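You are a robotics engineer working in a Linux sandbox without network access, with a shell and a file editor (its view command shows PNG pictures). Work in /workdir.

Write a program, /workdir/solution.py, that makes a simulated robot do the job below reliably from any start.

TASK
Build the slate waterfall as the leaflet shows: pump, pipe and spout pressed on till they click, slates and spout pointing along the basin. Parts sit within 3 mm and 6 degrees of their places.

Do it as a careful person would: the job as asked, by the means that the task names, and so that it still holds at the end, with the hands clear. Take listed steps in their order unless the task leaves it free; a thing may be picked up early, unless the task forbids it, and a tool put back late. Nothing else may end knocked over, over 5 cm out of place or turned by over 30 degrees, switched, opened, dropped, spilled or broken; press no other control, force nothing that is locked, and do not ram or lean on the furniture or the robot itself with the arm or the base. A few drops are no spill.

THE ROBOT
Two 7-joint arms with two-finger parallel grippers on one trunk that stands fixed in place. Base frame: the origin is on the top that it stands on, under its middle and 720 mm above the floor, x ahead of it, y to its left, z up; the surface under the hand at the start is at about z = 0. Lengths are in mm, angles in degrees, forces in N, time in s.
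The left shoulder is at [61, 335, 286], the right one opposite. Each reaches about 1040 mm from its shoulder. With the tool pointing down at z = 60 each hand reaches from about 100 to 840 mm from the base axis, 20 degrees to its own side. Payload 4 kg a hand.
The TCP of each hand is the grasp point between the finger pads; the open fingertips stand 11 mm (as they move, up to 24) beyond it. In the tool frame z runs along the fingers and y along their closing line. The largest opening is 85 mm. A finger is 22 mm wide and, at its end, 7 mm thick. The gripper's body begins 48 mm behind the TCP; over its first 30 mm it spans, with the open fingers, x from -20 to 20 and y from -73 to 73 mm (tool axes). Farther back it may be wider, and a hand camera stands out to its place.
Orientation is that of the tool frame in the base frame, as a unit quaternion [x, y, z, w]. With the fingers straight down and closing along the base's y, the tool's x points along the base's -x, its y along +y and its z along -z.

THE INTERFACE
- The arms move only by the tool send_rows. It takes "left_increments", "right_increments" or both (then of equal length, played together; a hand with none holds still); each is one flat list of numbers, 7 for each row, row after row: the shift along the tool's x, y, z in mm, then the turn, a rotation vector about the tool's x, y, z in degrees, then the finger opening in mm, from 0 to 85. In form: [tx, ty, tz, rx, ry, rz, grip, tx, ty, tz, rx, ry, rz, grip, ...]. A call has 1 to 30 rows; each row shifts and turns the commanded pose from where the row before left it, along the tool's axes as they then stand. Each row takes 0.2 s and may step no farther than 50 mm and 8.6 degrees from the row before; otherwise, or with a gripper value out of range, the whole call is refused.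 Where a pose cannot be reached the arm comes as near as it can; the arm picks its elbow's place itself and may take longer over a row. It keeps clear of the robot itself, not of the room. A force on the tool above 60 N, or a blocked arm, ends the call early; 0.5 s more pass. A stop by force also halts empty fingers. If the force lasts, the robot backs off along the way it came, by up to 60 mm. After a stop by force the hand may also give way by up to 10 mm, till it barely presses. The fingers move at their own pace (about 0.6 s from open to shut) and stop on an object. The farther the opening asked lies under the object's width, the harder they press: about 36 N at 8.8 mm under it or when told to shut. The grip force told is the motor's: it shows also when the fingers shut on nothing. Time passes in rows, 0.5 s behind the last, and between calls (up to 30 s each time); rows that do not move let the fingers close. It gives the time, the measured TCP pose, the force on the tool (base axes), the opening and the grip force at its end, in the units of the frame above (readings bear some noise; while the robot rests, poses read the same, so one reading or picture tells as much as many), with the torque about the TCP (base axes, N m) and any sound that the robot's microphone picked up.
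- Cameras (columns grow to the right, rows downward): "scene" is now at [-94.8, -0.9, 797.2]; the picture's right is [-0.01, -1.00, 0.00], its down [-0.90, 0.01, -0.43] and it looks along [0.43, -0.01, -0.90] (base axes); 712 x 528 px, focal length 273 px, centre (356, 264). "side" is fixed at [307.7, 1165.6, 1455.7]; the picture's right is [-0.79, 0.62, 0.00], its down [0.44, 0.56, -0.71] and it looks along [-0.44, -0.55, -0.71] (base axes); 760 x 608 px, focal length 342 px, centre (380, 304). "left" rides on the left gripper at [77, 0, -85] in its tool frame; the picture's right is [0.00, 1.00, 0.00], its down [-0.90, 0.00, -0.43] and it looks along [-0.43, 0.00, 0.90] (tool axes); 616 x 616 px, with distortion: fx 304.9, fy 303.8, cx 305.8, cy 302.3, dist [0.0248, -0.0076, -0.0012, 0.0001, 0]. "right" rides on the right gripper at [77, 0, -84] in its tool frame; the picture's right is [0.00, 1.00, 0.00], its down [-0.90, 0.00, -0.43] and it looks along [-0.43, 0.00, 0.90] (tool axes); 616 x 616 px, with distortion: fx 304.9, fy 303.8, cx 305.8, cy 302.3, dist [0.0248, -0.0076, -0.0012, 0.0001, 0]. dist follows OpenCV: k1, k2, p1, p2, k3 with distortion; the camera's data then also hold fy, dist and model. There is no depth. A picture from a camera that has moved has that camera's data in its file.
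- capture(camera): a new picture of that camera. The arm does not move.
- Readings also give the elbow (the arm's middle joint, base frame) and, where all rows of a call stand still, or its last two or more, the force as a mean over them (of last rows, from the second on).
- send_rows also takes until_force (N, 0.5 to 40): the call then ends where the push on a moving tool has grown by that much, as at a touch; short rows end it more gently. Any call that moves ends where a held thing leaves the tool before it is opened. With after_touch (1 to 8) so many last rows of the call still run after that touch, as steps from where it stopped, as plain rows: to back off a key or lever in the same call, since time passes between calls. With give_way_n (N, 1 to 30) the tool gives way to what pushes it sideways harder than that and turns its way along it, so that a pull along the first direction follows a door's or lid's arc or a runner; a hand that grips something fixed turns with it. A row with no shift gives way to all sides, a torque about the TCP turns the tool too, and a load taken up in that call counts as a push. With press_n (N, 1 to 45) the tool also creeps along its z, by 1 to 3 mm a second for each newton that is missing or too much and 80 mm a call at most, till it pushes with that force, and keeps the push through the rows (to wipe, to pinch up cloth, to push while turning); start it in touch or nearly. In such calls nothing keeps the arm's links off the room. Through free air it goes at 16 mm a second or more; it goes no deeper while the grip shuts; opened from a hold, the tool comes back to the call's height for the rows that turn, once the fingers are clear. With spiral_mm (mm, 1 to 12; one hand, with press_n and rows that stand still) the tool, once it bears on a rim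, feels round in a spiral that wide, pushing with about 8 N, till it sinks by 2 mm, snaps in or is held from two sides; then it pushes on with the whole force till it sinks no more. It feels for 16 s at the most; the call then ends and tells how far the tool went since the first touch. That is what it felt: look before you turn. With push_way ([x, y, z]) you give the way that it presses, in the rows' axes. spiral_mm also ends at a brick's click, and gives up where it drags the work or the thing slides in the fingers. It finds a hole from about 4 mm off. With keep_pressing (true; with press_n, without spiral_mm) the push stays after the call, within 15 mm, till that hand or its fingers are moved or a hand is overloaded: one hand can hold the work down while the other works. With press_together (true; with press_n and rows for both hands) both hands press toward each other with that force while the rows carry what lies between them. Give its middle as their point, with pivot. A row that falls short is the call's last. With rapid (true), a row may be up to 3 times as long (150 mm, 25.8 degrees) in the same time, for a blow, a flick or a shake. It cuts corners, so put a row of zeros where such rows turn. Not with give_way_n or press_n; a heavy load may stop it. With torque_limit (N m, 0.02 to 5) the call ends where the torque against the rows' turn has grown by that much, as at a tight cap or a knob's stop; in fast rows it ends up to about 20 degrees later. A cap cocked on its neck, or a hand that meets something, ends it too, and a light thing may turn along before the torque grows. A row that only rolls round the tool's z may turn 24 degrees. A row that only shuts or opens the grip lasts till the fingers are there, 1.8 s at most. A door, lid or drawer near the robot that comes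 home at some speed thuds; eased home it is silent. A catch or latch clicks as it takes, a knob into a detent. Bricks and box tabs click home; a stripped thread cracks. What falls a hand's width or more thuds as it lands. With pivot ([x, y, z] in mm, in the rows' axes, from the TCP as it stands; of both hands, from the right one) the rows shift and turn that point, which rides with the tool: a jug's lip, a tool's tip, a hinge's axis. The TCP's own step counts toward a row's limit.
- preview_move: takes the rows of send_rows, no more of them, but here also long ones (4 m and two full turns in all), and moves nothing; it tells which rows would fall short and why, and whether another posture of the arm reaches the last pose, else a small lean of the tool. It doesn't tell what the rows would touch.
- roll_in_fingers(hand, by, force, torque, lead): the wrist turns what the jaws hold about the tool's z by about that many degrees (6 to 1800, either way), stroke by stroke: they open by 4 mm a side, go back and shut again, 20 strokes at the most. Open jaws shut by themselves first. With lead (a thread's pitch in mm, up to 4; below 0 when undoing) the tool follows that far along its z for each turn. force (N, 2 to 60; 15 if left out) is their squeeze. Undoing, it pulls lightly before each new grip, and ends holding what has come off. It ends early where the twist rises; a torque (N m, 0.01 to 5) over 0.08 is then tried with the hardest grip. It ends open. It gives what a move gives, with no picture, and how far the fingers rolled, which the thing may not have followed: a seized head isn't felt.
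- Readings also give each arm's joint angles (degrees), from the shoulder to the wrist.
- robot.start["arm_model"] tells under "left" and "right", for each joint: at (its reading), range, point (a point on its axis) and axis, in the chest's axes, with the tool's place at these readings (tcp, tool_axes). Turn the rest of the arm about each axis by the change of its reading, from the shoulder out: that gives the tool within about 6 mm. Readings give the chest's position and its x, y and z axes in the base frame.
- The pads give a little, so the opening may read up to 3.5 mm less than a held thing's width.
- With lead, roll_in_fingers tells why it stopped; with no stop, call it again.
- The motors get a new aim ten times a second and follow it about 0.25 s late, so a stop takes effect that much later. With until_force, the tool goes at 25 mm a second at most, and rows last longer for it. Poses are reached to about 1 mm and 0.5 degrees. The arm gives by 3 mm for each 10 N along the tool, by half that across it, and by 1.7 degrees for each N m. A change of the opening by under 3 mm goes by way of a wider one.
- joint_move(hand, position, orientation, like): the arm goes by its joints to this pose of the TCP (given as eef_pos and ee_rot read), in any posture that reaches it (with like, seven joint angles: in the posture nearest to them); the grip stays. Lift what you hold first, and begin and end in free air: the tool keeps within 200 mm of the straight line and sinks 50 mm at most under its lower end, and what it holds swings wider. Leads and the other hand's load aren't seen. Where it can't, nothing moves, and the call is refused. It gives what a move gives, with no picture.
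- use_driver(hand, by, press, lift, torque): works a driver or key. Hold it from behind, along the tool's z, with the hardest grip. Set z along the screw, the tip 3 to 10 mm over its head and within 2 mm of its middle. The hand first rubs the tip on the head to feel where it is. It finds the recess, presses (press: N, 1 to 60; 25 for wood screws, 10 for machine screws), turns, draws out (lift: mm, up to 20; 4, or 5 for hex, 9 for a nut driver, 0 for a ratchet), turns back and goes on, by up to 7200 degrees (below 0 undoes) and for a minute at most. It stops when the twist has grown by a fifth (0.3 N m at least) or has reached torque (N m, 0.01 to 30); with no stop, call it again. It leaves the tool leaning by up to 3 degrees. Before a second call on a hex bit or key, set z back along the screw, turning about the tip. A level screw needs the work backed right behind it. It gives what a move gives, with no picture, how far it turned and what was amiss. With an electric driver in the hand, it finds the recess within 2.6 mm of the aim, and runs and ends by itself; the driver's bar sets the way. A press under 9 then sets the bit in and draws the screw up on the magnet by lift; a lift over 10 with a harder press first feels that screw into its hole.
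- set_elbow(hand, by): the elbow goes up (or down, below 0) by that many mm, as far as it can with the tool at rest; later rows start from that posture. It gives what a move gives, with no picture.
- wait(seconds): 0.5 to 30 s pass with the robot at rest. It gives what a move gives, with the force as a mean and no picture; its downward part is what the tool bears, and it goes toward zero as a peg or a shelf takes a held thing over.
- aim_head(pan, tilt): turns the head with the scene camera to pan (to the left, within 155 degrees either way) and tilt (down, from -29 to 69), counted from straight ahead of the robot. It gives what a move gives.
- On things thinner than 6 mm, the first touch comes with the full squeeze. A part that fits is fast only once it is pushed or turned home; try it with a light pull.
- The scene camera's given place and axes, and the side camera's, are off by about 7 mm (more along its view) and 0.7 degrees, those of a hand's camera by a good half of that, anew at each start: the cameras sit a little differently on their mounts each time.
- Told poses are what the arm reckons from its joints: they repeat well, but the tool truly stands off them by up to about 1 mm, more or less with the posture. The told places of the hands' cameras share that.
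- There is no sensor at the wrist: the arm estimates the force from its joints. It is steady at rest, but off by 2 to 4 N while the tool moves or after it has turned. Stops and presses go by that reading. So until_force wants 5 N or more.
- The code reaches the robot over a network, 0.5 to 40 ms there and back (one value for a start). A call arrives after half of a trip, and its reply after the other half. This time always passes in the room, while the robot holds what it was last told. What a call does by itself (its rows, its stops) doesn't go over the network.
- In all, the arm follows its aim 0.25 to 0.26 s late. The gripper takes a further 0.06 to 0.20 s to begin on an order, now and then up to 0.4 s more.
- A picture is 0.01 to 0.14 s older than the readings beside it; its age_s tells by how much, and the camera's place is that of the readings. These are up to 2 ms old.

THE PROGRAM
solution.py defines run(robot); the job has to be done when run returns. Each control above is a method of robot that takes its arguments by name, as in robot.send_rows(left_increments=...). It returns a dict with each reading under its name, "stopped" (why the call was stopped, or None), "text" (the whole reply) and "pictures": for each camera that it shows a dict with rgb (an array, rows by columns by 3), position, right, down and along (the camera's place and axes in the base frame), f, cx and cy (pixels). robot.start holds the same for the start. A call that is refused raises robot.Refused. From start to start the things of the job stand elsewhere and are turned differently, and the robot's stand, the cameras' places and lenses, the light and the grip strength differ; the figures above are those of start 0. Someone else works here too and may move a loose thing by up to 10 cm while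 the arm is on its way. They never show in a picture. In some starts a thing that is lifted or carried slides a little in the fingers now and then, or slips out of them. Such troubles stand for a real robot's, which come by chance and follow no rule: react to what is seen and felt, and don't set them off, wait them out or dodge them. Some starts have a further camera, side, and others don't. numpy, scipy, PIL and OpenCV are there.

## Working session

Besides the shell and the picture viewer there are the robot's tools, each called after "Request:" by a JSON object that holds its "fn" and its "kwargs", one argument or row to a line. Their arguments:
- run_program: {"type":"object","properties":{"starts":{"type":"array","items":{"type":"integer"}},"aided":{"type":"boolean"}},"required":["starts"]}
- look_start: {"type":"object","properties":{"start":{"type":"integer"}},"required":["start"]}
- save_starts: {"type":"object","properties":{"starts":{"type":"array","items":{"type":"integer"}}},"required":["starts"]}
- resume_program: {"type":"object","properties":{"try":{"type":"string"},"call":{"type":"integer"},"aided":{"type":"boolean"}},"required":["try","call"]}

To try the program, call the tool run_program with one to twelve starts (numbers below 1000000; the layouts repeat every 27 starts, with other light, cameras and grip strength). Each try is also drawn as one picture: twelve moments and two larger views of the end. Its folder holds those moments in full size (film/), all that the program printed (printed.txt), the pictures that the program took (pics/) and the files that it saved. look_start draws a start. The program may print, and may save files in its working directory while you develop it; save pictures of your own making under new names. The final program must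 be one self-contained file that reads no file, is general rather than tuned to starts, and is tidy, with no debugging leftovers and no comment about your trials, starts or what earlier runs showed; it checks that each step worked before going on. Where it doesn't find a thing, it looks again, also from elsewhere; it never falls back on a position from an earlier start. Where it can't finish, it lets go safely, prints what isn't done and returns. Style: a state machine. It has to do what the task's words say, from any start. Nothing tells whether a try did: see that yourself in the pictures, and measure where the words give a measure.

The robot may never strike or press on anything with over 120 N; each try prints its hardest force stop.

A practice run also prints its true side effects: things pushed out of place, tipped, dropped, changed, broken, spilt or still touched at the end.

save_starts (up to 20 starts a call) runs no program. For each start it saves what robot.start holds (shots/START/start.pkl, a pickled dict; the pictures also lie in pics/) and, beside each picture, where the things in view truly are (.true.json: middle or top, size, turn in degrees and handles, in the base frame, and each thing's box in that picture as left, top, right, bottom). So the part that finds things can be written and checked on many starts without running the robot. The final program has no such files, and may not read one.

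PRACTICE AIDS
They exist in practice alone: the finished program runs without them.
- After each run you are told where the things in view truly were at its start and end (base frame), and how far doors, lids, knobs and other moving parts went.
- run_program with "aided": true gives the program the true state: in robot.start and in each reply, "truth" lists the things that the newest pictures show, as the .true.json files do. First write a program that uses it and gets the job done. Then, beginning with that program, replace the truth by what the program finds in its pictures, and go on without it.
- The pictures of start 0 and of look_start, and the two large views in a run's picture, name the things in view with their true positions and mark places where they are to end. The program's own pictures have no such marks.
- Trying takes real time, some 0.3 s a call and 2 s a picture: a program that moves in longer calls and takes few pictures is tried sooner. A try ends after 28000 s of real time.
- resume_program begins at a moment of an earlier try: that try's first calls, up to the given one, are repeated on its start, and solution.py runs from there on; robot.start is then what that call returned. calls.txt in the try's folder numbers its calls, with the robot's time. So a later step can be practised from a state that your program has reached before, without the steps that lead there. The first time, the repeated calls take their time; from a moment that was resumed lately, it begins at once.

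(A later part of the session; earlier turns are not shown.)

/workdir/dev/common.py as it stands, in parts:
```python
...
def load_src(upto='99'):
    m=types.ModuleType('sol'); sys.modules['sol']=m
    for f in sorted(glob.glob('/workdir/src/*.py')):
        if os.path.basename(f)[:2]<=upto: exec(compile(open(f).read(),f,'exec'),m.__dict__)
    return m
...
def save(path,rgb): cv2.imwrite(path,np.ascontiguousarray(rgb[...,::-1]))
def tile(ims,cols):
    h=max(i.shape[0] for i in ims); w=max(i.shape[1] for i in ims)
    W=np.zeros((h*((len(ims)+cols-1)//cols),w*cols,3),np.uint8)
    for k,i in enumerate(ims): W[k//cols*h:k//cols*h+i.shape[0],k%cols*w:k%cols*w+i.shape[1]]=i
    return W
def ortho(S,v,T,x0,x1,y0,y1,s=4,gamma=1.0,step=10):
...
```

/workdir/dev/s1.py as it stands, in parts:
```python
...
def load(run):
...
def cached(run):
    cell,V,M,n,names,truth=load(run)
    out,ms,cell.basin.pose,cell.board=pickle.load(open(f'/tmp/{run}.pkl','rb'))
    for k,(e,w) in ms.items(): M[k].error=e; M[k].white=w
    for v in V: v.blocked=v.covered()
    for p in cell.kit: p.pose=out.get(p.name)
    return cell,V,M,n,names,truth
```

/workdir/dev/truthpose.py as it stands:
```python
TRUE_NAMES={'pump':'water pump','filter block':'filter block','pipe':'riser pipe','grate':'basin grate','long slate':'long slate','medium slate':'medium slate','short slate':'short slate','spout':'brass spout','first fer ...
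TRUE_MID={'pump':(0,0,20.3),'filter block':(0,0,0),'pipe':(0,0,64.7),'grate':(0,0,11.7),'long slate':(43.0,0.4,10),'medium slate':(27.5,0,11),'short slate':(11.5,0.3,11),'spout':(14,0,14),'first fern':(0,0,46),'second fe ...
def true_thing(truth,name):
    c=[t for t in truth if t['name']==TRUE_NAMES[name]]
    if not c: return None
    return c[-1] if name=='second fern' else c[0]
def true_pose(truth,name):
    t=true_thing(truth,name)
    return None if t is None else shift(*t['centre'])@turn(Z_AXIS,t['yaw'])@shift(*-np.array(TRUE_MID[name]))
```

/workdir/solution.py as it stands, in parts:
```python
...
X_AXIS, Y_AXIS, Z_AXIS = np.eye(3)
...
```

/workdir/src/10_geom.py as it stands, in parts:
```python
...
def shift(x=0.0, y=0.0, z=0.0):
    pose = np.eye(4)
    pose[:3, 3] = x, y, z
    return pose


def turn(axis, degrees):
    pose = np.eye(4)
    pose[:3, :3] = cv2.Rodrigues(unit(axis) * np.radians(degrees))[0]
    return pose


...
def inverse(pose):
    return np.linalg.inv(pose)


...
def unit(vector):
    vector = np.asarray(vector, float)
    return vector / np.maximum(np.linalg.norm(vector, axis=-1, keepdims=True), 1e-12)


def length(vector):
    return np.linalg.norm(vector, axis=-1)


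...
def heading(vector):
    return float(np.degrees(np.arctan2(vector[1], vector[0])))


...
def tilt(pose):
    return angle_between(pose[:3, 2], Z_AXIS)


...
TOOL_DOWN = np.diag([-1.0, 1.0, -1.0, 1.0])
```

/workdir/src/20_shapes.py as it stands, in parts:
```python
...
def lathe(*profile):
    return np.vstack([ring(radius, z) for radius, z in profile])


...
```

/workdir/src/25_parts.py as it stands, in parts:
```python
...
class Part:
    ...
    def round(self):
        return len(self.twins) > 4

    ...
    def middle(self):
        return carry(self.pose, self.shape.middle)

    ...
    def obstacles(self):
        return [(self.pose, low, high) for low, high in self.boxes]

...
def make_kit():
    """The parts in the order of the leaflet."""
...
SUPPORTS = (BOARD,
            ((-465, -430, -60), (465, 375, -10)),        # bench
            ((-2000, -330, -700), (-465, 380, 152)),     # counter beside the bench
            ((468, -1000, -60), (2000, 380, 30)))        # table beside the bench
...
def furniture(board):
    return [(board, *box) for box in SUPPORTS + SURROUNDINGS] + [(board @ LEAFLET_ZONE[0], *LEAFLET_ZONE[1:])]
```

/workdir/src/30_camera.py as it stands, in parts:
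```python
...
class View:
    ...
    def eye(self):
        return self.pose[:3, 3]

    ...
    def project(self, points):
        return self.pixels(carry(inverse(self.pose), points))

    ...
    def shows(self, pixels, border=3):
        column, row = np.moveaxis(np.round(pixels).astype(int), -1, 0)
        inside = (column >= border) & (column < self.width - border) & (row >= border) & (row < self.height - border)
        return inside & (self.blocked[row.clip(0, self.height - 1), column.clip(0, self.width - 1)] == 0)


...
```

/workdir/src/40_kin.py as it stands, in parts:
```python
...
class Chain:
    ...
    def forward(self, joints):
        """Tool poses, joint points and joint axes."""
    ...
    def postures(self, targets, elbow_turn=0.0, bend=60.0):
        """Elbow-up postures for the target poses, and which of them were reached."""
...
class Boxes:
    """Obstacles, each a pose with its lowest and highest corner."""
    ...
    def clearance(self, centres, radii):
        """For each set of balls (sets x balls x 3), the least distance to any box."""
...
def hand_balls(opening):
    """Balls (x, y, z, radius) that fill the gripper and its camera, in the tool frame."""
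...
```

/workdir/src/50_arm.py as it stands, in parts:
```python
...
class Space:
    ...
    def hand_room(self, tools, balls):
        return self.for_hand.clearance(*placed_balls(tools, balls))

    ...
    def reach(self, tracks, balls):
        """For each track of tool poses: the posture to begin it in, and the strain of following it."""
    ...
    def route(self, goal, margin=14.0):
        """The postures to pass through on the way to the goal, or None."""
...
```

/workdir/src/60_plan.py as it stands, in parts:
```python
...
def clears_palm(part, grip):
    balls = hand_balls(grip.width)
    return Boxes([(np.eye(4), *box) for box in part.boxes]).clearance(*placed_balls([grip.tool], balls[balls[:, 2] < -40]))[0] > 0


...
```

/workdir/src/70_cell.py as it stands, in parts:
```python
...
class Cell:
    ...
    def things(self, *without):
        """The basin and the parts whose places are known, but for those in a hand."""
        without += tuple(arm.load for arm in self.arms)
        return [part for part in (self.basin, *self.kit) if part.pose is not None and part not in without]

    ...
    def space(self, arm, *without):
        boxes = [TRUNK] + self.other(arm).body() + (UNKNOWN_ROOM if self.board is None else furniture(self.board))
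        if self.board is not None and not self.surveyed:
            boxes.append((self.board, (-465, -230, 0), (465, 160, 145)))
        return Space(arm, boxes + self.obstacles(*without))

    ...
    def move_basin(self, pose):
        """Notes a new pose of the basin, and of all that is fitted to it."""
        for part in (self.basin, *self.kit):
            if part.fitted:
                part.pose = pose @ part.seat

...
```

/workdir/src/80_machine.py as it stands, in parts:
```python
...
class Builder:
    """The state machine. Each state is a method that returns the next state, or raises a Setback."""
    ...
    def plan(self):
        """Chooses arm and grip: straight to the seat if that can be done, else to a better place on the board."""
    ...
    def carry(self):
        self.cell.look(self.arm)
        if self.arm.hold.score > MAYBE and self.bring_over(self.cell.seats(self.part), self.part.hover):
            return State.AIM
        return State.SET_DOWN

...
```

```bash
cd /workdir/dev && cat > layouts.py <<'E'
from common import *
if 'sol' not in sys.modules: load_src()
S=sys.modules['sol']; from sol import *
exec(open('/workdir/dev/truthpose.py').read())
np.set_printoptions(suppress=True,precision=1)
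def layout(n):
    T=[]
    for f in glob.glob(f'/workdir/shots/{n}/pics/*.true.json')+[g for k in range(n+27,300,27) for g in glob.glob(f'/workdir/shots/{k}/pics/*.true.json')]:
        for t in json.load(open(f))['things']:
            if 'centre' in t and not any(u['name']==t['name'] and u['centre']==t['centre'] for u in T): T.append(t)
    basin=true_pose(T,'basin'); board=basin@shift(85,0,0); P={'basin':basin}
    solid=Boxes([(board,np.add(lo,(0,0,-100)),hi) for lo,hi in SUPPORTS])
    for p in make_kit():
        t=true_thing(T,p.name)
        if t is None or (p.name=='second fern' and t is true_thing(T,'first fern')): P[p.name]=None; continue
        pose=true_pose(T,p.name)
        if t['tilt']:
            c=[]
            for a in range(0,360,5):
                R=turn((np.cos(np.radians(a)),np.sin(np.radians(a)),0),t['tilt']); R=turn(Z_AXIS,t['yaw']-heading(R[:3,0]))@R if not p.round and t['tilt']<80 else R@turn(Z_AXIS,a-90)
                q=shift(*t['centre'])@R@shift(*-np.array(TRUE_MID[p.name])); cl=solid.clearance(carry(q,p.shape.points),0)
                out=(np.array(t['centre'])-board[:3,3])@board[:3,:3]; out=board[:3,0]*np.sign(out[0]) if abs(out[0])-425>abs(out[1])-140 else board[:3,1]*np.sign(out[1])
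                c.append((abs(cl)*.3-unit(q[:3,2]*[1,1,0])@out*3,a,q))
            pose=min(c)[2]
        P[p.name]=pose
    return board,P
E
cat > pl.py <<'E'
from layouts import *
for n in map(int,sys.argv[1:]):
    st=pickle.load(open(f'/workdir/shots/{n}/start.pkl','rb')); B=Builder(types.SimpleNamespace(start=st)); cell=B.cell
    cell.board,P=layout(n); cell.surveyed=True
    for p in cell.kit+[cell.basin]: p.pose=P[p.name]
    for a in cell.arms:
        a.rest=a.chain.postures([shift(280,a.chain.shoulder[1],220)@turn(Z_AXIS,180)@TOOL_DOWN])[0][0]; cell.readings[a.name+'_joint angles']=a.rest
        a.mount.calibrated=length(a.chain.shoulder-cell.basin.middle)<850
    out=[]; t=time.time()
    for p in cell.kit:
        if p.pose is None: out.append('?')
        else:
            B.part=p
            try:
                B.plan(); T=B.transfer; T.arm.opening=T.opening; ok=cell.space(T.arm).route(T.joints) is not None
                out.append(f"{T.arm.name[0]}{'*'*B.aside}{T.cost:.1f}/{180-tilt(p.pose@T.tool):.0f}/{180-tilt(T.tool):.0f}{'' if ok else 'NOROUTE'}")
            except Setback as e: out.append('FAIL:'+p.name)
        p.fitted=True; cell.move_basin(cell.basin.pose)
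    print(n,' '.join(out),round(time.time()-t),flush=True)
E
cat > par.sh <<'E'
export OMP_NUM_THREADS=1 OPENBLAS_NUM_THREADS=1; f=$1; shift; printf '%s\n' "$@" | xargs -P2 -n1 python3 $f
E
bash par.sh pl.py $(seq 0 26) 2>&1 | sort -n
```

```text
                                      ~~~~~^~~~~~~~~~~~~~
                                      ~~~~~^~~~~~~~~~~~~~
                 ~~~~~~^^^
                 ~~~~~~^^^
    basin=true_pose(T,'basin'); board=basin@shift(85,0,0); P={'basin':basin}
    basin=true_pose(T,'basin'); board=basin@shift(85,0,0); P={'basin':basin}
    cell.board,P=layout(n); cell.surveyed=True
    cell.board,P=layout(n); cell.surveyed=True
  File "/workdir/dev/layouts.py", line 11, in layout
  File "/workdir/dev/layouts.py", line 11, in layout
  File "/workdir/dev/pl.py", line 4, in <module>
  File "/workdir/dev/pl.py", line 4, in <module>
0 FAIL:pump r1.2/10/10 l0.1/20/20 l1.2/20/20 l1.7/0/0 r1.1/10/10 r1.2/24/10 l0.9/10/10 r*0.1/30/30 FAIL:second fern 17
Traceback (most recent call last):
Traceback (most recent call last):
ValueError: matmul: Input operand 0 does not have enough dimensions (has 0, gufunc core with signature (n?,k),(k,m?)->(n?,m?) requires 1)
ValueError: matmul: Input operand 0 does not have enough dimensions (has 0, gufunc core with signature (n?,k),(k,m?)->(n?,m?) requires 1)
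1 l2.1/30/30 l1.3/20/20 l0.1/20/20 l1.2/20/20 l*1.4/10/10 r*1.5/22/30 r1.9/10/10 r1.5/10/10 r*0.1/30/30 r*0.1/30/30 17
2 l*1.1/40/50 r0.6/10/10 l0.1/20/20 l1.2/20/20 l*2.0/40/40 r1.1/10/10 l1.1/10/10 l0.9/10/10 r*0.1/30/30 r*0.1/30/30 13
3 l*1.6/26/40 FAIL:filter block l0.1/20/20 l1.2/20/20 l*1.4/10/10 r1.1/10/10 r1.2/10/10 r*3.0/20/20 r*0.1/30/30 r*0.1/30/30 19
4 l0.9/10/10 l*3.3/60/60 l0.1/20/20 l1.2/20/20 r2.7/0/0 r1.1/10/10 FAIL:short slate r2.5/40/40 r*0.1/30/30 r*0.1/30/30 22
5 r2.4/30/30 l0.5/0/0 l0.1/20/20 l1.2/20/20 l*1.4/10/10 l2.4/0/0 r1.1/10/10 r3.0/20/20NOROUTE r*0.4/30/30 r*0.1/30/30 20
6 r2.5/20/20 l0.9/30/30 l0.1/20/20 l1.2/20/20 l*1.4/10/10 r1.2/10/10 l1.4/10/10 r4.0/10/10 r*0.1/30/30 r*0.2/40/40 18
7 l*1.2/34/60 FAIL:filter block l0.1/20/20 l1.2/20/20 FAIL:long slate r1.1/10/10 r1.1/10/10 r1.9/20/20 r*0.1/30/30 r*3.7/27/70 31
8 r*3.0/65/80NOROUTE r1.1/0/0 l0.1/20/20 l1.2/20/20 l*1.4/10/10 r1.1/10/10 r1.1/10/10 l1.1/20/20 r*0.2/30/30 r*0.1/30/30 22
9 FAIL:pump r1.4/10/10 l0.1/20/20 l1.2/20/20 FAIL:long slate r1.1/10/10 r*3.9/41/50 r*2.2/10/10 r*0.1/30/30 r*0.1/30/30 22
10 r1.5/10/10 l*3.1/40/40 l0.0/20/20 l1.6/20/20 l*1.6/10/10 r1.6/0/0 r1.2/10/10 r*3.6/40/40 r*0.7/40/40 r*0.1/30/30 20
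11 r1.2/10/10 FAIL:filter block l0.1/20/20 l1.2/20/20 l*1.4/10/10 r3.7/30/30 l1.5/21/30 l1.0/10/10 r*0.1/30/30 r*0.1/30/30 22
13 l0.7/0/0 l*1.3/40/40 l0.1/20/20 l1.2/20/20 l*1.4/10/10 r1.1/10/10 l2.8/20/20 l1.0/10/10 r*0.2/30/30 r*0.1/30/30 22
14 r1.8/10/10 r0.9/15/0 l0.1/20/20 l1.2/20/20 l*3.8/10/10 r1.1/10/10 r2.8/32/40 FAIL:spout r*0.1/30/30 r*0.1/30/30 21
15 FAIL:pump l*0.8/30/30 l0.1/20/20 l1.2/20/20 l*1.4/10/10 r0.9/10/10 r3.5/32/40 FAIL:spout r*0.1/30/30 r*0.1/30/30 25
16 l*1.0/20/20 FAIL:filter block l0.1/20/20 l1.2/20/20 l*1.4/10/10 r1.1/10/10 r*2.9/10/10 r*2.5/10/10 r*0.1/30/30 r*0.1/30/30 22
17 l2.3/30/30 l0.4/10/10 l0.1/20/20 l1.2/20/20 l*1.4/10/10 r3.1/0/0 l1.1/0/0 FAIL:spout r*0.1/30/30 r*0.1/30/30 18
18 l*4.4/57/60NOROUTE FAIL:filter block l0.1/20/20 l1.2/20/20 l*1.4/10/10 r1.1/10/10 r1.1/10/10 l1.0/10/10 r*0.7/30/30 r*0.2/40/40 25
19 r1.0/0/0 l2.5/20/20 l0.1/20/20 l1.2/20/20 l*1.4/10/10 r1.1/10/10 l0.8/10/10 r1.4/10/10 r*0.1/30/30 r*0.8/30/30 18
20 l*3.0/25/40 l0.8/20/20 l0.1/20/20 l1.2/20/20 r*1.4/10/10 r1.1/10/10 FAIL:short slate r1.0/20/20 r*0.1/30/30 r*2.8/27/70 21
21 FAIL:pump r0.8/10/10 l0.1/20/20 l1.2/20/20 FAIL:long slate r1.1/10/10 r1.0/10/10 l1.0/10/10 r*0.1/30/30 r*3.4/26/70 23
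23 FAIL:pump r1.5/10/10 l0.1/20/20 l1.2/20/20 l*1.4/10/10 r1.1/10/10 r1.0/10/10 l3.5/20/20 r*0.1/30/30 FAIL:second fern 19
24 r2.3/20/20 r*2.9/53/50 l0.1/20/20 l1.2/20/20 l*1.4/10/10 r1.1/10/10 r1.0/10/10 r*0.2/0/0 r*0.1/30/30 r*0.2/40/40 20
25 l1.5/30/30 l0.5/20/20 l0.1/20/20 l1.2/20/20 l*1.4/10/10 r1.1/10/10 r1.1/10/10 l0.9/10/10 r*0.1/30/30 r*0.1/30/30 15
26 l3.4/30/30 l3.6/30/30 l0.1/20/20 l1.2/20/20 l*1.4/10/10 r1.1/10/10 l0.9/10/10 FAIL:spout r*1.3/5/40 r*0.1/30/30 30
```

```bash
cd /workdir/dev && sed -i "s/basin=true_pose(T,'basin'); /basin=true_pose(T,'basin'); basin=shift(710,-347,-30)@turn(Z_AXIS,180) if basin is None else basin; /" layouts.py && cat >> layouts.py <<'E'
def setup(n,upto=None):
    st=pickle.load(open(f'/workdir/shots/{n}/start.pkl','rb')); B=Builder(types.SimpleNamespace(start=st)); cell=B.cell
    cell.board,P=layout(n); cell.surveyed=True
    for p in cell.kit+[cell.basin]: p.pose=P[p.name]
    for a in cell.arms:
        a.rest=a.chain.postures([shift(280,a.chain.shoulder[1],220)@turn(Z_AXIS,180)@TOOL_DOWN])[0][0]; cell.readings[a.name+'_joint angles']=a.rest
        a.mount.calibrated=length(a.chain.shoulder-cell.basin.middle)<850
    for p in cell.kit[:upto or 0]: p.fitted=True
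    cell.move_basin(cell.basin.pose)
    return B,cell
E
cat > pl2.py <<'E'
from layouts import *
for arg in sys.argv[1:]:
    n,k=map(int,arg.split(':')); B,cell=setup(n,k); p=cell.kit[k]
    near=sorted(((round(float(Boxes(q.obstacles()).clearance(carry(p.pose,p.shape.points),0))),q.name) for q in cell.things(p)))[:1]
    s=f'{n} {p.name} {p.middle.round()} board {carry(inverse(cell.board),p.middle).round()} yaw {heading(p.pose[:3,0]):.0f} tilt {tilt(p.pose):.0f} {near}'
    for a in cell.arms:
        sp=cell.space(a,p); R=[]
        for g in p.grips:
            if not clears_palm(p,g): continue
            tools=p.pose@np.array(p.twins)@g.tool; tools=tools[tools[:,2,2]<-.2]
            if len(tools): R+=list(zip(sp.hand_room(tools,hand_balls(g.width+8)),tools))
        ok=[t for r,t in R if r>.7]
        s+=f'\n    {a.name} bestroom {max(r for r,_ in R):.1f} free {len(ok)}/{len(R)}'
        if ok: s+=f' ik {a.chain.postures(ok)[1].sum()} reach {np.isfinite(sp.reach(np.array(ok)[:,None],hand_balls(60))[1]).sum()}'
    print(s)
    if arg=='0:0': print(cell.arms[0].chain.low,cell.arms[0].chain.high,cell.arms[0].rest,cell.arms[0].chain.forward(cell.arms[0].rest)[1].round())
E
python3 pl2.py 0:0 9:0 15:0 21:0 23:0 3:1 16:1 7:1 11:1 4:6 20:6 7:4 9:4 21:4 14:7 15:7 17:7 26:7 0:9 23:9
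```

```text
0 pump [214. 379.  30.] board [-354. -133.   20.] yaw -105 tilt 0 [(31, 'pipe')]
    left bestroom 15.7 free 44/120 ik 0 reach 3
    right bestroom 10.5 free 16/120 ik 7 reach 3
[-172. -123. -172.    5. -172. -114. -172.] [172. 123. 172. 142. 172. 114. 172.] [ -1.7  -5.6   0.  129.5   0.   56.2   1.7] [[[ 60. 330. 158.]
  [ 60. 335. 286.]
  [ 39. 341. 495.]
  [ 19. 334. 705.]
  [192. 333. 588.]
  [280. 335. 530.]
  [280. 335. 362.]]]
9 pump [223. 444.  30.] board [-419. -124.   20.] yaw -108 tilt 0 [(30, 'pipe')]
    left bestroom 9.1 free 12/120 ik 0 reach 0
    right bestroom 6.0 free 9/120 ik 9 reach 6
15 pump [214. 435.  30.] board [-410. -133.   20.] yaw -56 tilt 0 [(25, 'pipe')]
    left bestroom 7.9 free 1/120 ik 0 reach 0
    right bestroom 8.2 free 4/120 ik 4 reach 0
21 pump [183. 417.  25.] board [-392. -164.   15.] yaw 105 tilt 20 [(55, 'pipe')]
    left bestroom 4.6 free 5/120 ik 0 reach 2
    right bestroom 11.4 free 45/120 ik 44 reach 8
23 pump [183. 417.  25.] board [-392. -164.   15.] yaw -75 tilt 21 [(55, 'pipe')]
    left bestroom 1.7 free 5/120 ik 0 reach 2
    right bestroom 11.1 free 46/120 ik 41 reach 8
3 filter block [209. 419.  27.] board [-394. -138.   17.] yaw -54 tilt 0 [(34, 'pipe')]
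    left bestroom 13.9 free 10/150 ik 0 reach 0
    right bestroom 10.7 free 8/150 ik 8 reach 0
16 filter block [225. 445.  27.] board [-420. -122.   17.] yaw 92 tilt 0 [(25, 'pipe')]
    left bestroom -2.9 free 0/150
    right bestroom -2.9 free 0/150
7 filter block [175.  93.  12.] board [ -68. -172.    2.] yaw -135 tilt 90 [(82, 'basin')]
    left bestroom 13.1 free 31/92 ik 15 reach 15
    right bestroom 13.1 free 31/92 ik 31 reach 21
11 filter block [180. 363.  12.] board [-338. -167.    2.] yaw -135 tilt 90 [(73, 'pipe')]
    left bestroom 6.1 free 10/92 ik 2 reach 3
    right bestroom 11.5 free 38/92 ik 35 reach 0
4 short slate [ 399. -410.   19.] board [435.  52.   9.] yaw 146 tilt 16 [(80, 'first fern')]
    left bestroom 0.3 free 0/75
    right bestroom 0.8 free 1/75 ik 0 reach 0
20 short slate [464. 167.  21.] board [-142.  117.   11.] yaw 88 tilt 0 [(22, 'basin')]
    left bestroom -0.6 free 0/75
    right bestroom -0.6 free 0/75
7 long slate [ 198. -298.   19.] board [ 323. -149.    9.] yaw 169 tilt 8 [(78, 'medium slate')]
    left bestroom 13.4 free 26/65 ik 24 reach 0
    right bestroom 11.7 free 26/65 ik 7 reach 15
9 long slate [ 347. -290.   20.] board [315.  -0.  10.] yaw -174 tilt 0 [(21, 'medium slate')]
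    left bestroom -5.2 free 0/65
    right bestroom -3.3 free 0/65
21 long slate [ 218. -315.   20.] board [ 340. -129.   10.] yaw -86 tilt 0 [(79, 'second fern')]
    left bestroom 6.3 free 11/65 ik 9 reach 6
    right bestroom 8.8 free 40/65 ik 4 reach 10
14 spout [ 277. -419.   14.] board [444. -70.   4.] yaw 139 tilt 0 [(157, 'second fern')]
    left bestroom -4.1 free 0/142
    right bestroom -3.4 free 0/142
15 spout [ 414. -354.   24.] board [379.  67.  14.] yaw 83 tilt 0 [(23, 'first fern')]
    left bestroom 4.5 free 1/142 ik 1 reach 0
    right bestroom 6.4 free 7/142 ik 0 reach 0
17 spout [ 278. -395.   24.] board [420. -69.  14.] yaw -139 tilt 0 [(66, 'first fern')]
    left bestroom -3.7 free 0/142
    right bestroom -3.7 free 0/142
26 spout [ 245. -416.   14.] board [ 441. -102.    4.] yaw 126 tilt 0 [(70, 'first fern')]
    left bestroom -0.4 free 0/142
    right bestroom 1.2 free 2/142 ik 0 reach 0
0 second fern [ 277. -441.   41.] board [466. -70.  31.] yaw -90 tilt 45 [(407, 'basin')]
    left bestroom -1.4 free 0/168
    right bestroom 0.2 free 0/168
23 second fern [ 158. -358.   24.] board [ 383. -189.   14.] yaw -180 tilt 75 [(359, 'basin')]
    left bestroom 14.1 free 29/114 ik 19 reach 0
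    right bestroom -5.2 free 0/114
```

```bash
cd /workdir/dev && cat > q7.py <<'E'
from s1 import *
def wire(im,v,pose,lo,hi,col,z=1):
    C=np.array(list(itertools.product(*zip(lo,hi))),float)
    for i,j in itertools.combinations(range(8),2):
        if (C[i]!=C[j]).sum()==1:
            P=carry(pose,np.linspace(C[i],C[j],int(length(C[i]-C[j])/5)+2)); P=P[carry(inverse(v.pose),P)[:,2]>40]
            for p in v.project(P):
                if abs(p).max()<700: cv2.circle(im,tuple((p*8*z).astype(int)),5,col,-1,cv2.LINE_AA,3)
ims=[]
for run,want in (('007_start34',('second fern','pipe')),('007_start50',('second fern','pump')),('007_start39',('pump',))):
    cell,V,M,n,names,truth=cached(run)
    for v in [v for v,m in zip(V[n:],names) if m in want][(run=='007_start39'):]:
        im=(255*(v.rgb/255)**.7).astype(np.uint8)
        for b in furniture(cell.board): wire(im,v,*b,(0,255,255))
        for a in cell.arms:
            for p in v.project(a.chain.points[0]*[1,1,0]+lathe((46,0),(46,60),(46,120))): cv2.circle(im,tuple((p*8).astype(int)),6,(255,0,255),-1,cv2.LINE_AA,3)
        ims.append(im[:440,30:590])
save('/tmp/m.png',tile(ims,3))
v=V[n+4]; T=v.told@inverse(cell.arms[1].camera)
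R=np.eye(4); R[:3,:3]=np.array([[0,1,0],[0,0,1],[1,0,0]]).T
cell2,V2,*_=cached('007_start45'); v2=V2[3]; T2=v2.told@inverse(cell2.arms[0].camera)
ims=[]
for v,T in ((v,T),(v2,T2)):
  for x in (11,-7):
    im=ortho(S,v,T@shift(x)@R,30,90,-60,25,7,.45)
    for b in hand_balls(85): cv2.circle(im,(int((b[1]-30)*7),int((25-b[2])*7)),int(b[3]*7),(0,255,0),1) if x==11 else 0
    ims.append(im)
save('/tmp/a.png',tile(ims,4))
E
python3 q7.py
```

```text
(no output)
```

View /tmp/m.png

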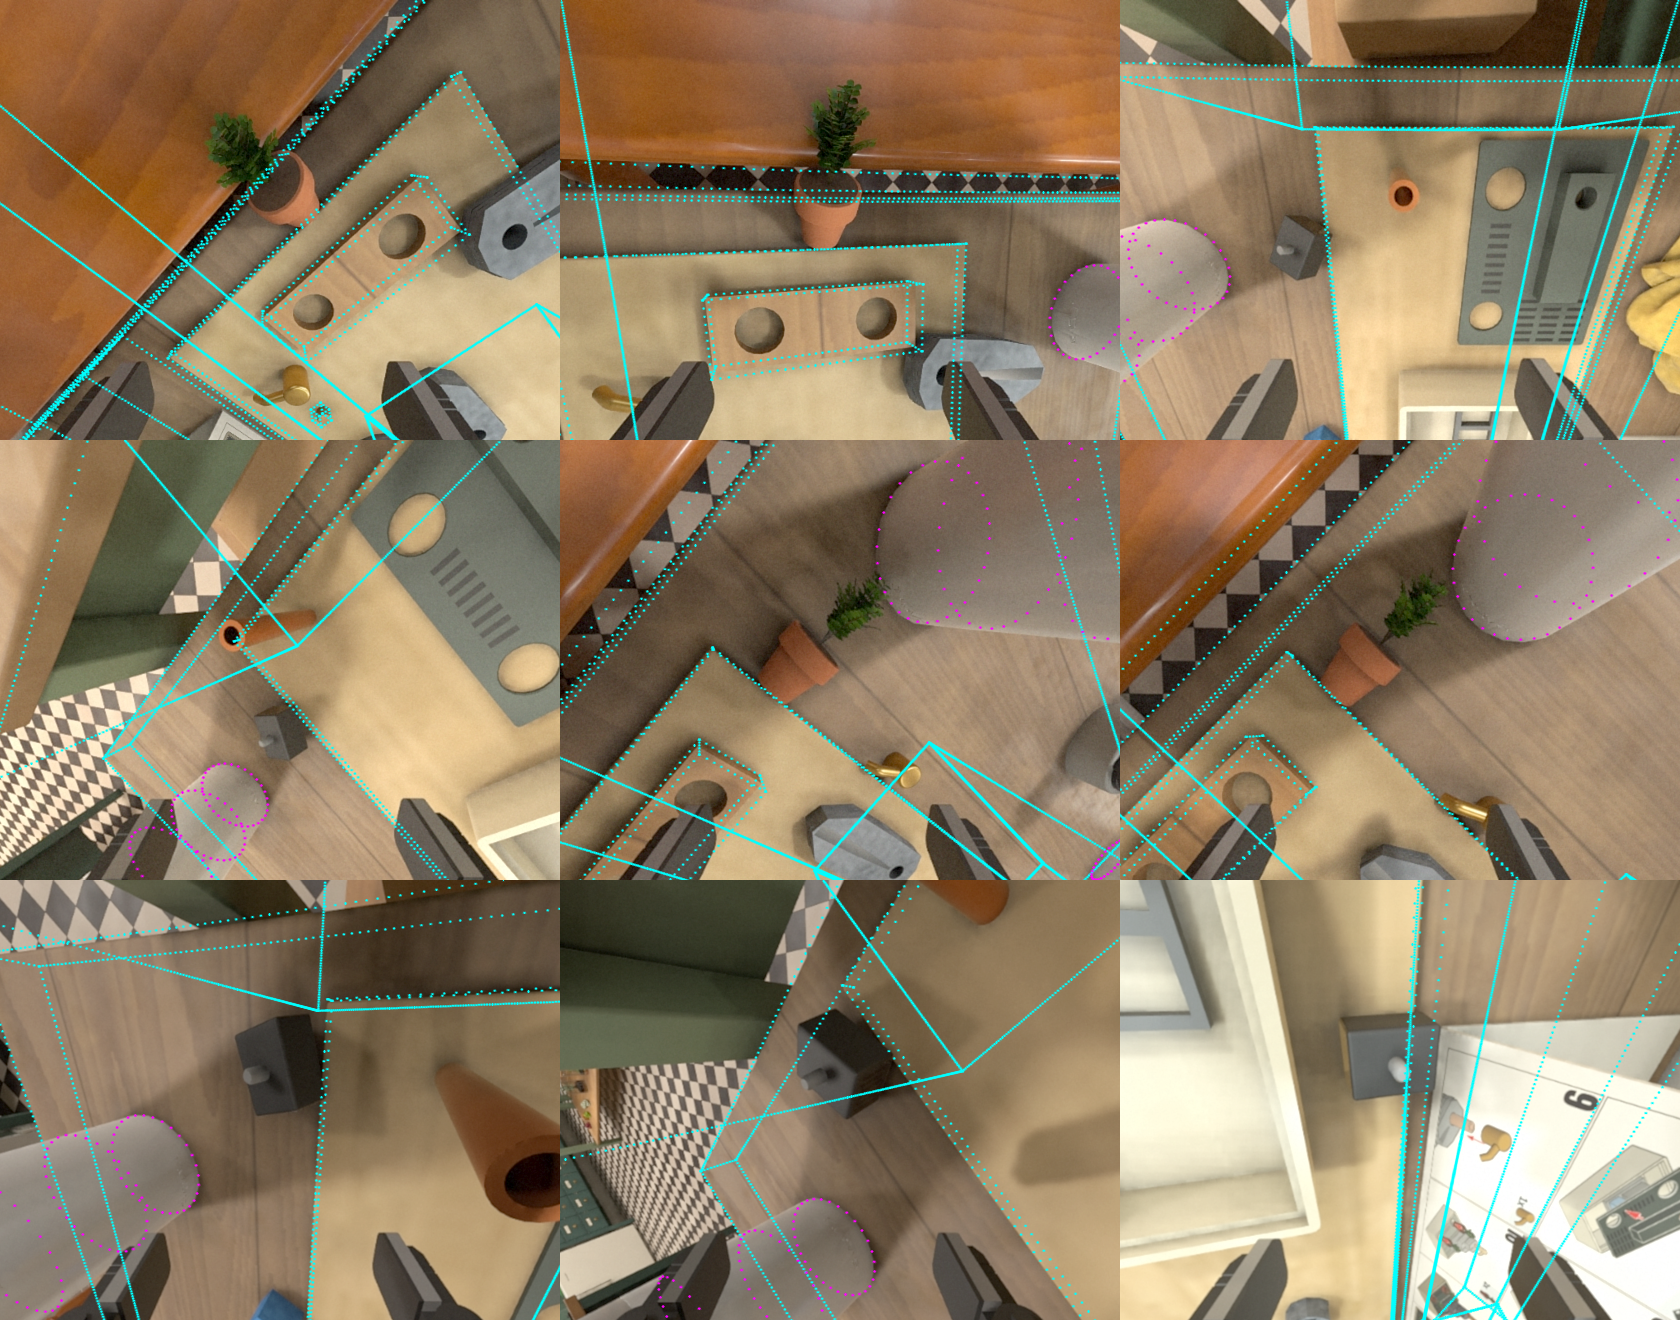

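View /tmp/a.png

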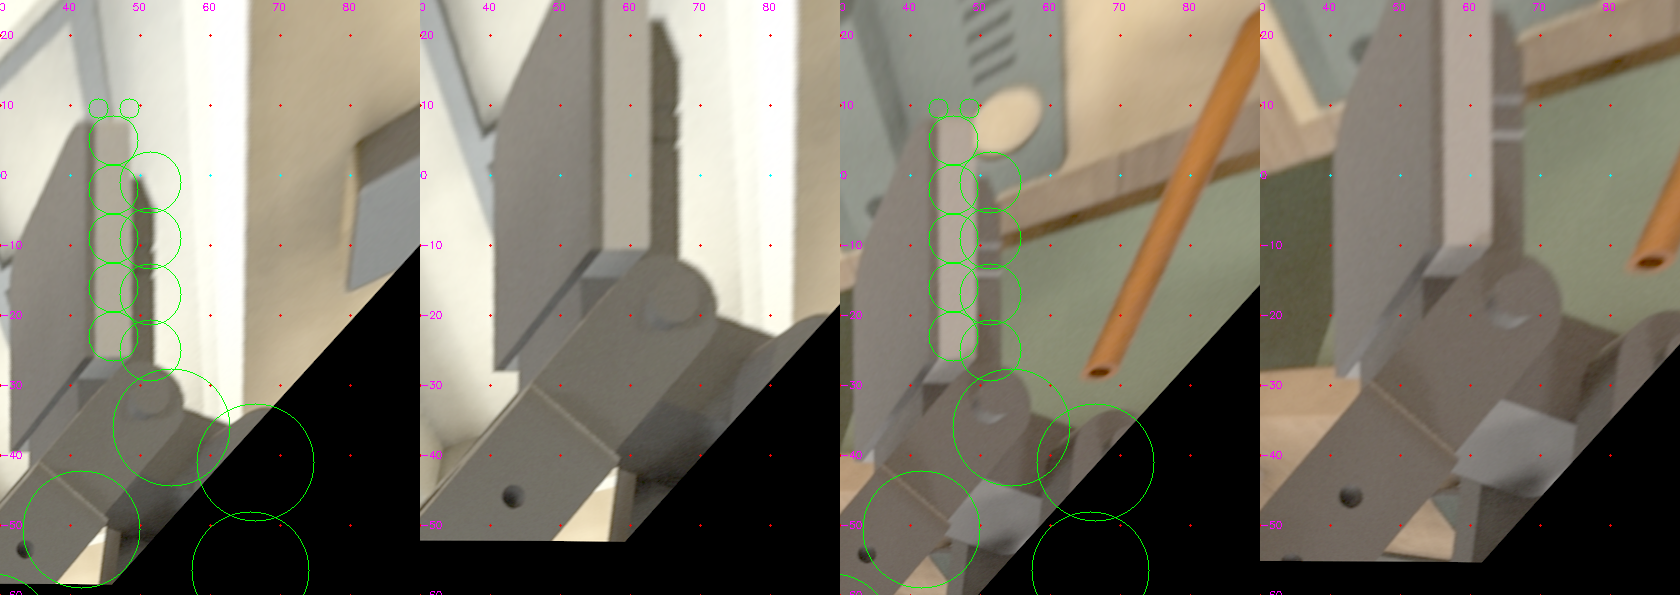

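```bash
cd /workdir/dev && cat > q8.py <<'E'
from s1 import *
ims=[];ims2=[]
for run in ('007_start34','007_start45','007_start50','007_start39'):
    cell,V,M,n,names,truth=cached(run)
    for L,x0,z,pt,c in ((ims,440,25,(480,-40,25),2),(ims2,-600,152,(-490,-60,152),2)):
        P=carry(cell.board,np.array(pt)+np.linspace(-170,170,20)[:,None]*Y_AXIS)
        vs=sorted(V[1:],key=lambda v:-(v.shows(v.project(P))&(carry(inverse(v.pose),P)[:,2]>30)).mean()**2/length(v.eye-P[10]))[:c]
        for v in vs:
            im=ortho(S,v,cell.board@shift(z=z),x0,x0+(100 if z==25 else 160),-260,160,2 if z==25 else 1.25,.7,20)
            cv2.putText(im,str(carry(inverse(cell.board),v.eye).round()),(25,30),0,.45,(0,255,255)); L.append(im)
save('/tmp/m.png',np.vstack([tile(ims,8),tile(ims2,8)]))
E
python3 q8.py
```

```text
(no output)
```

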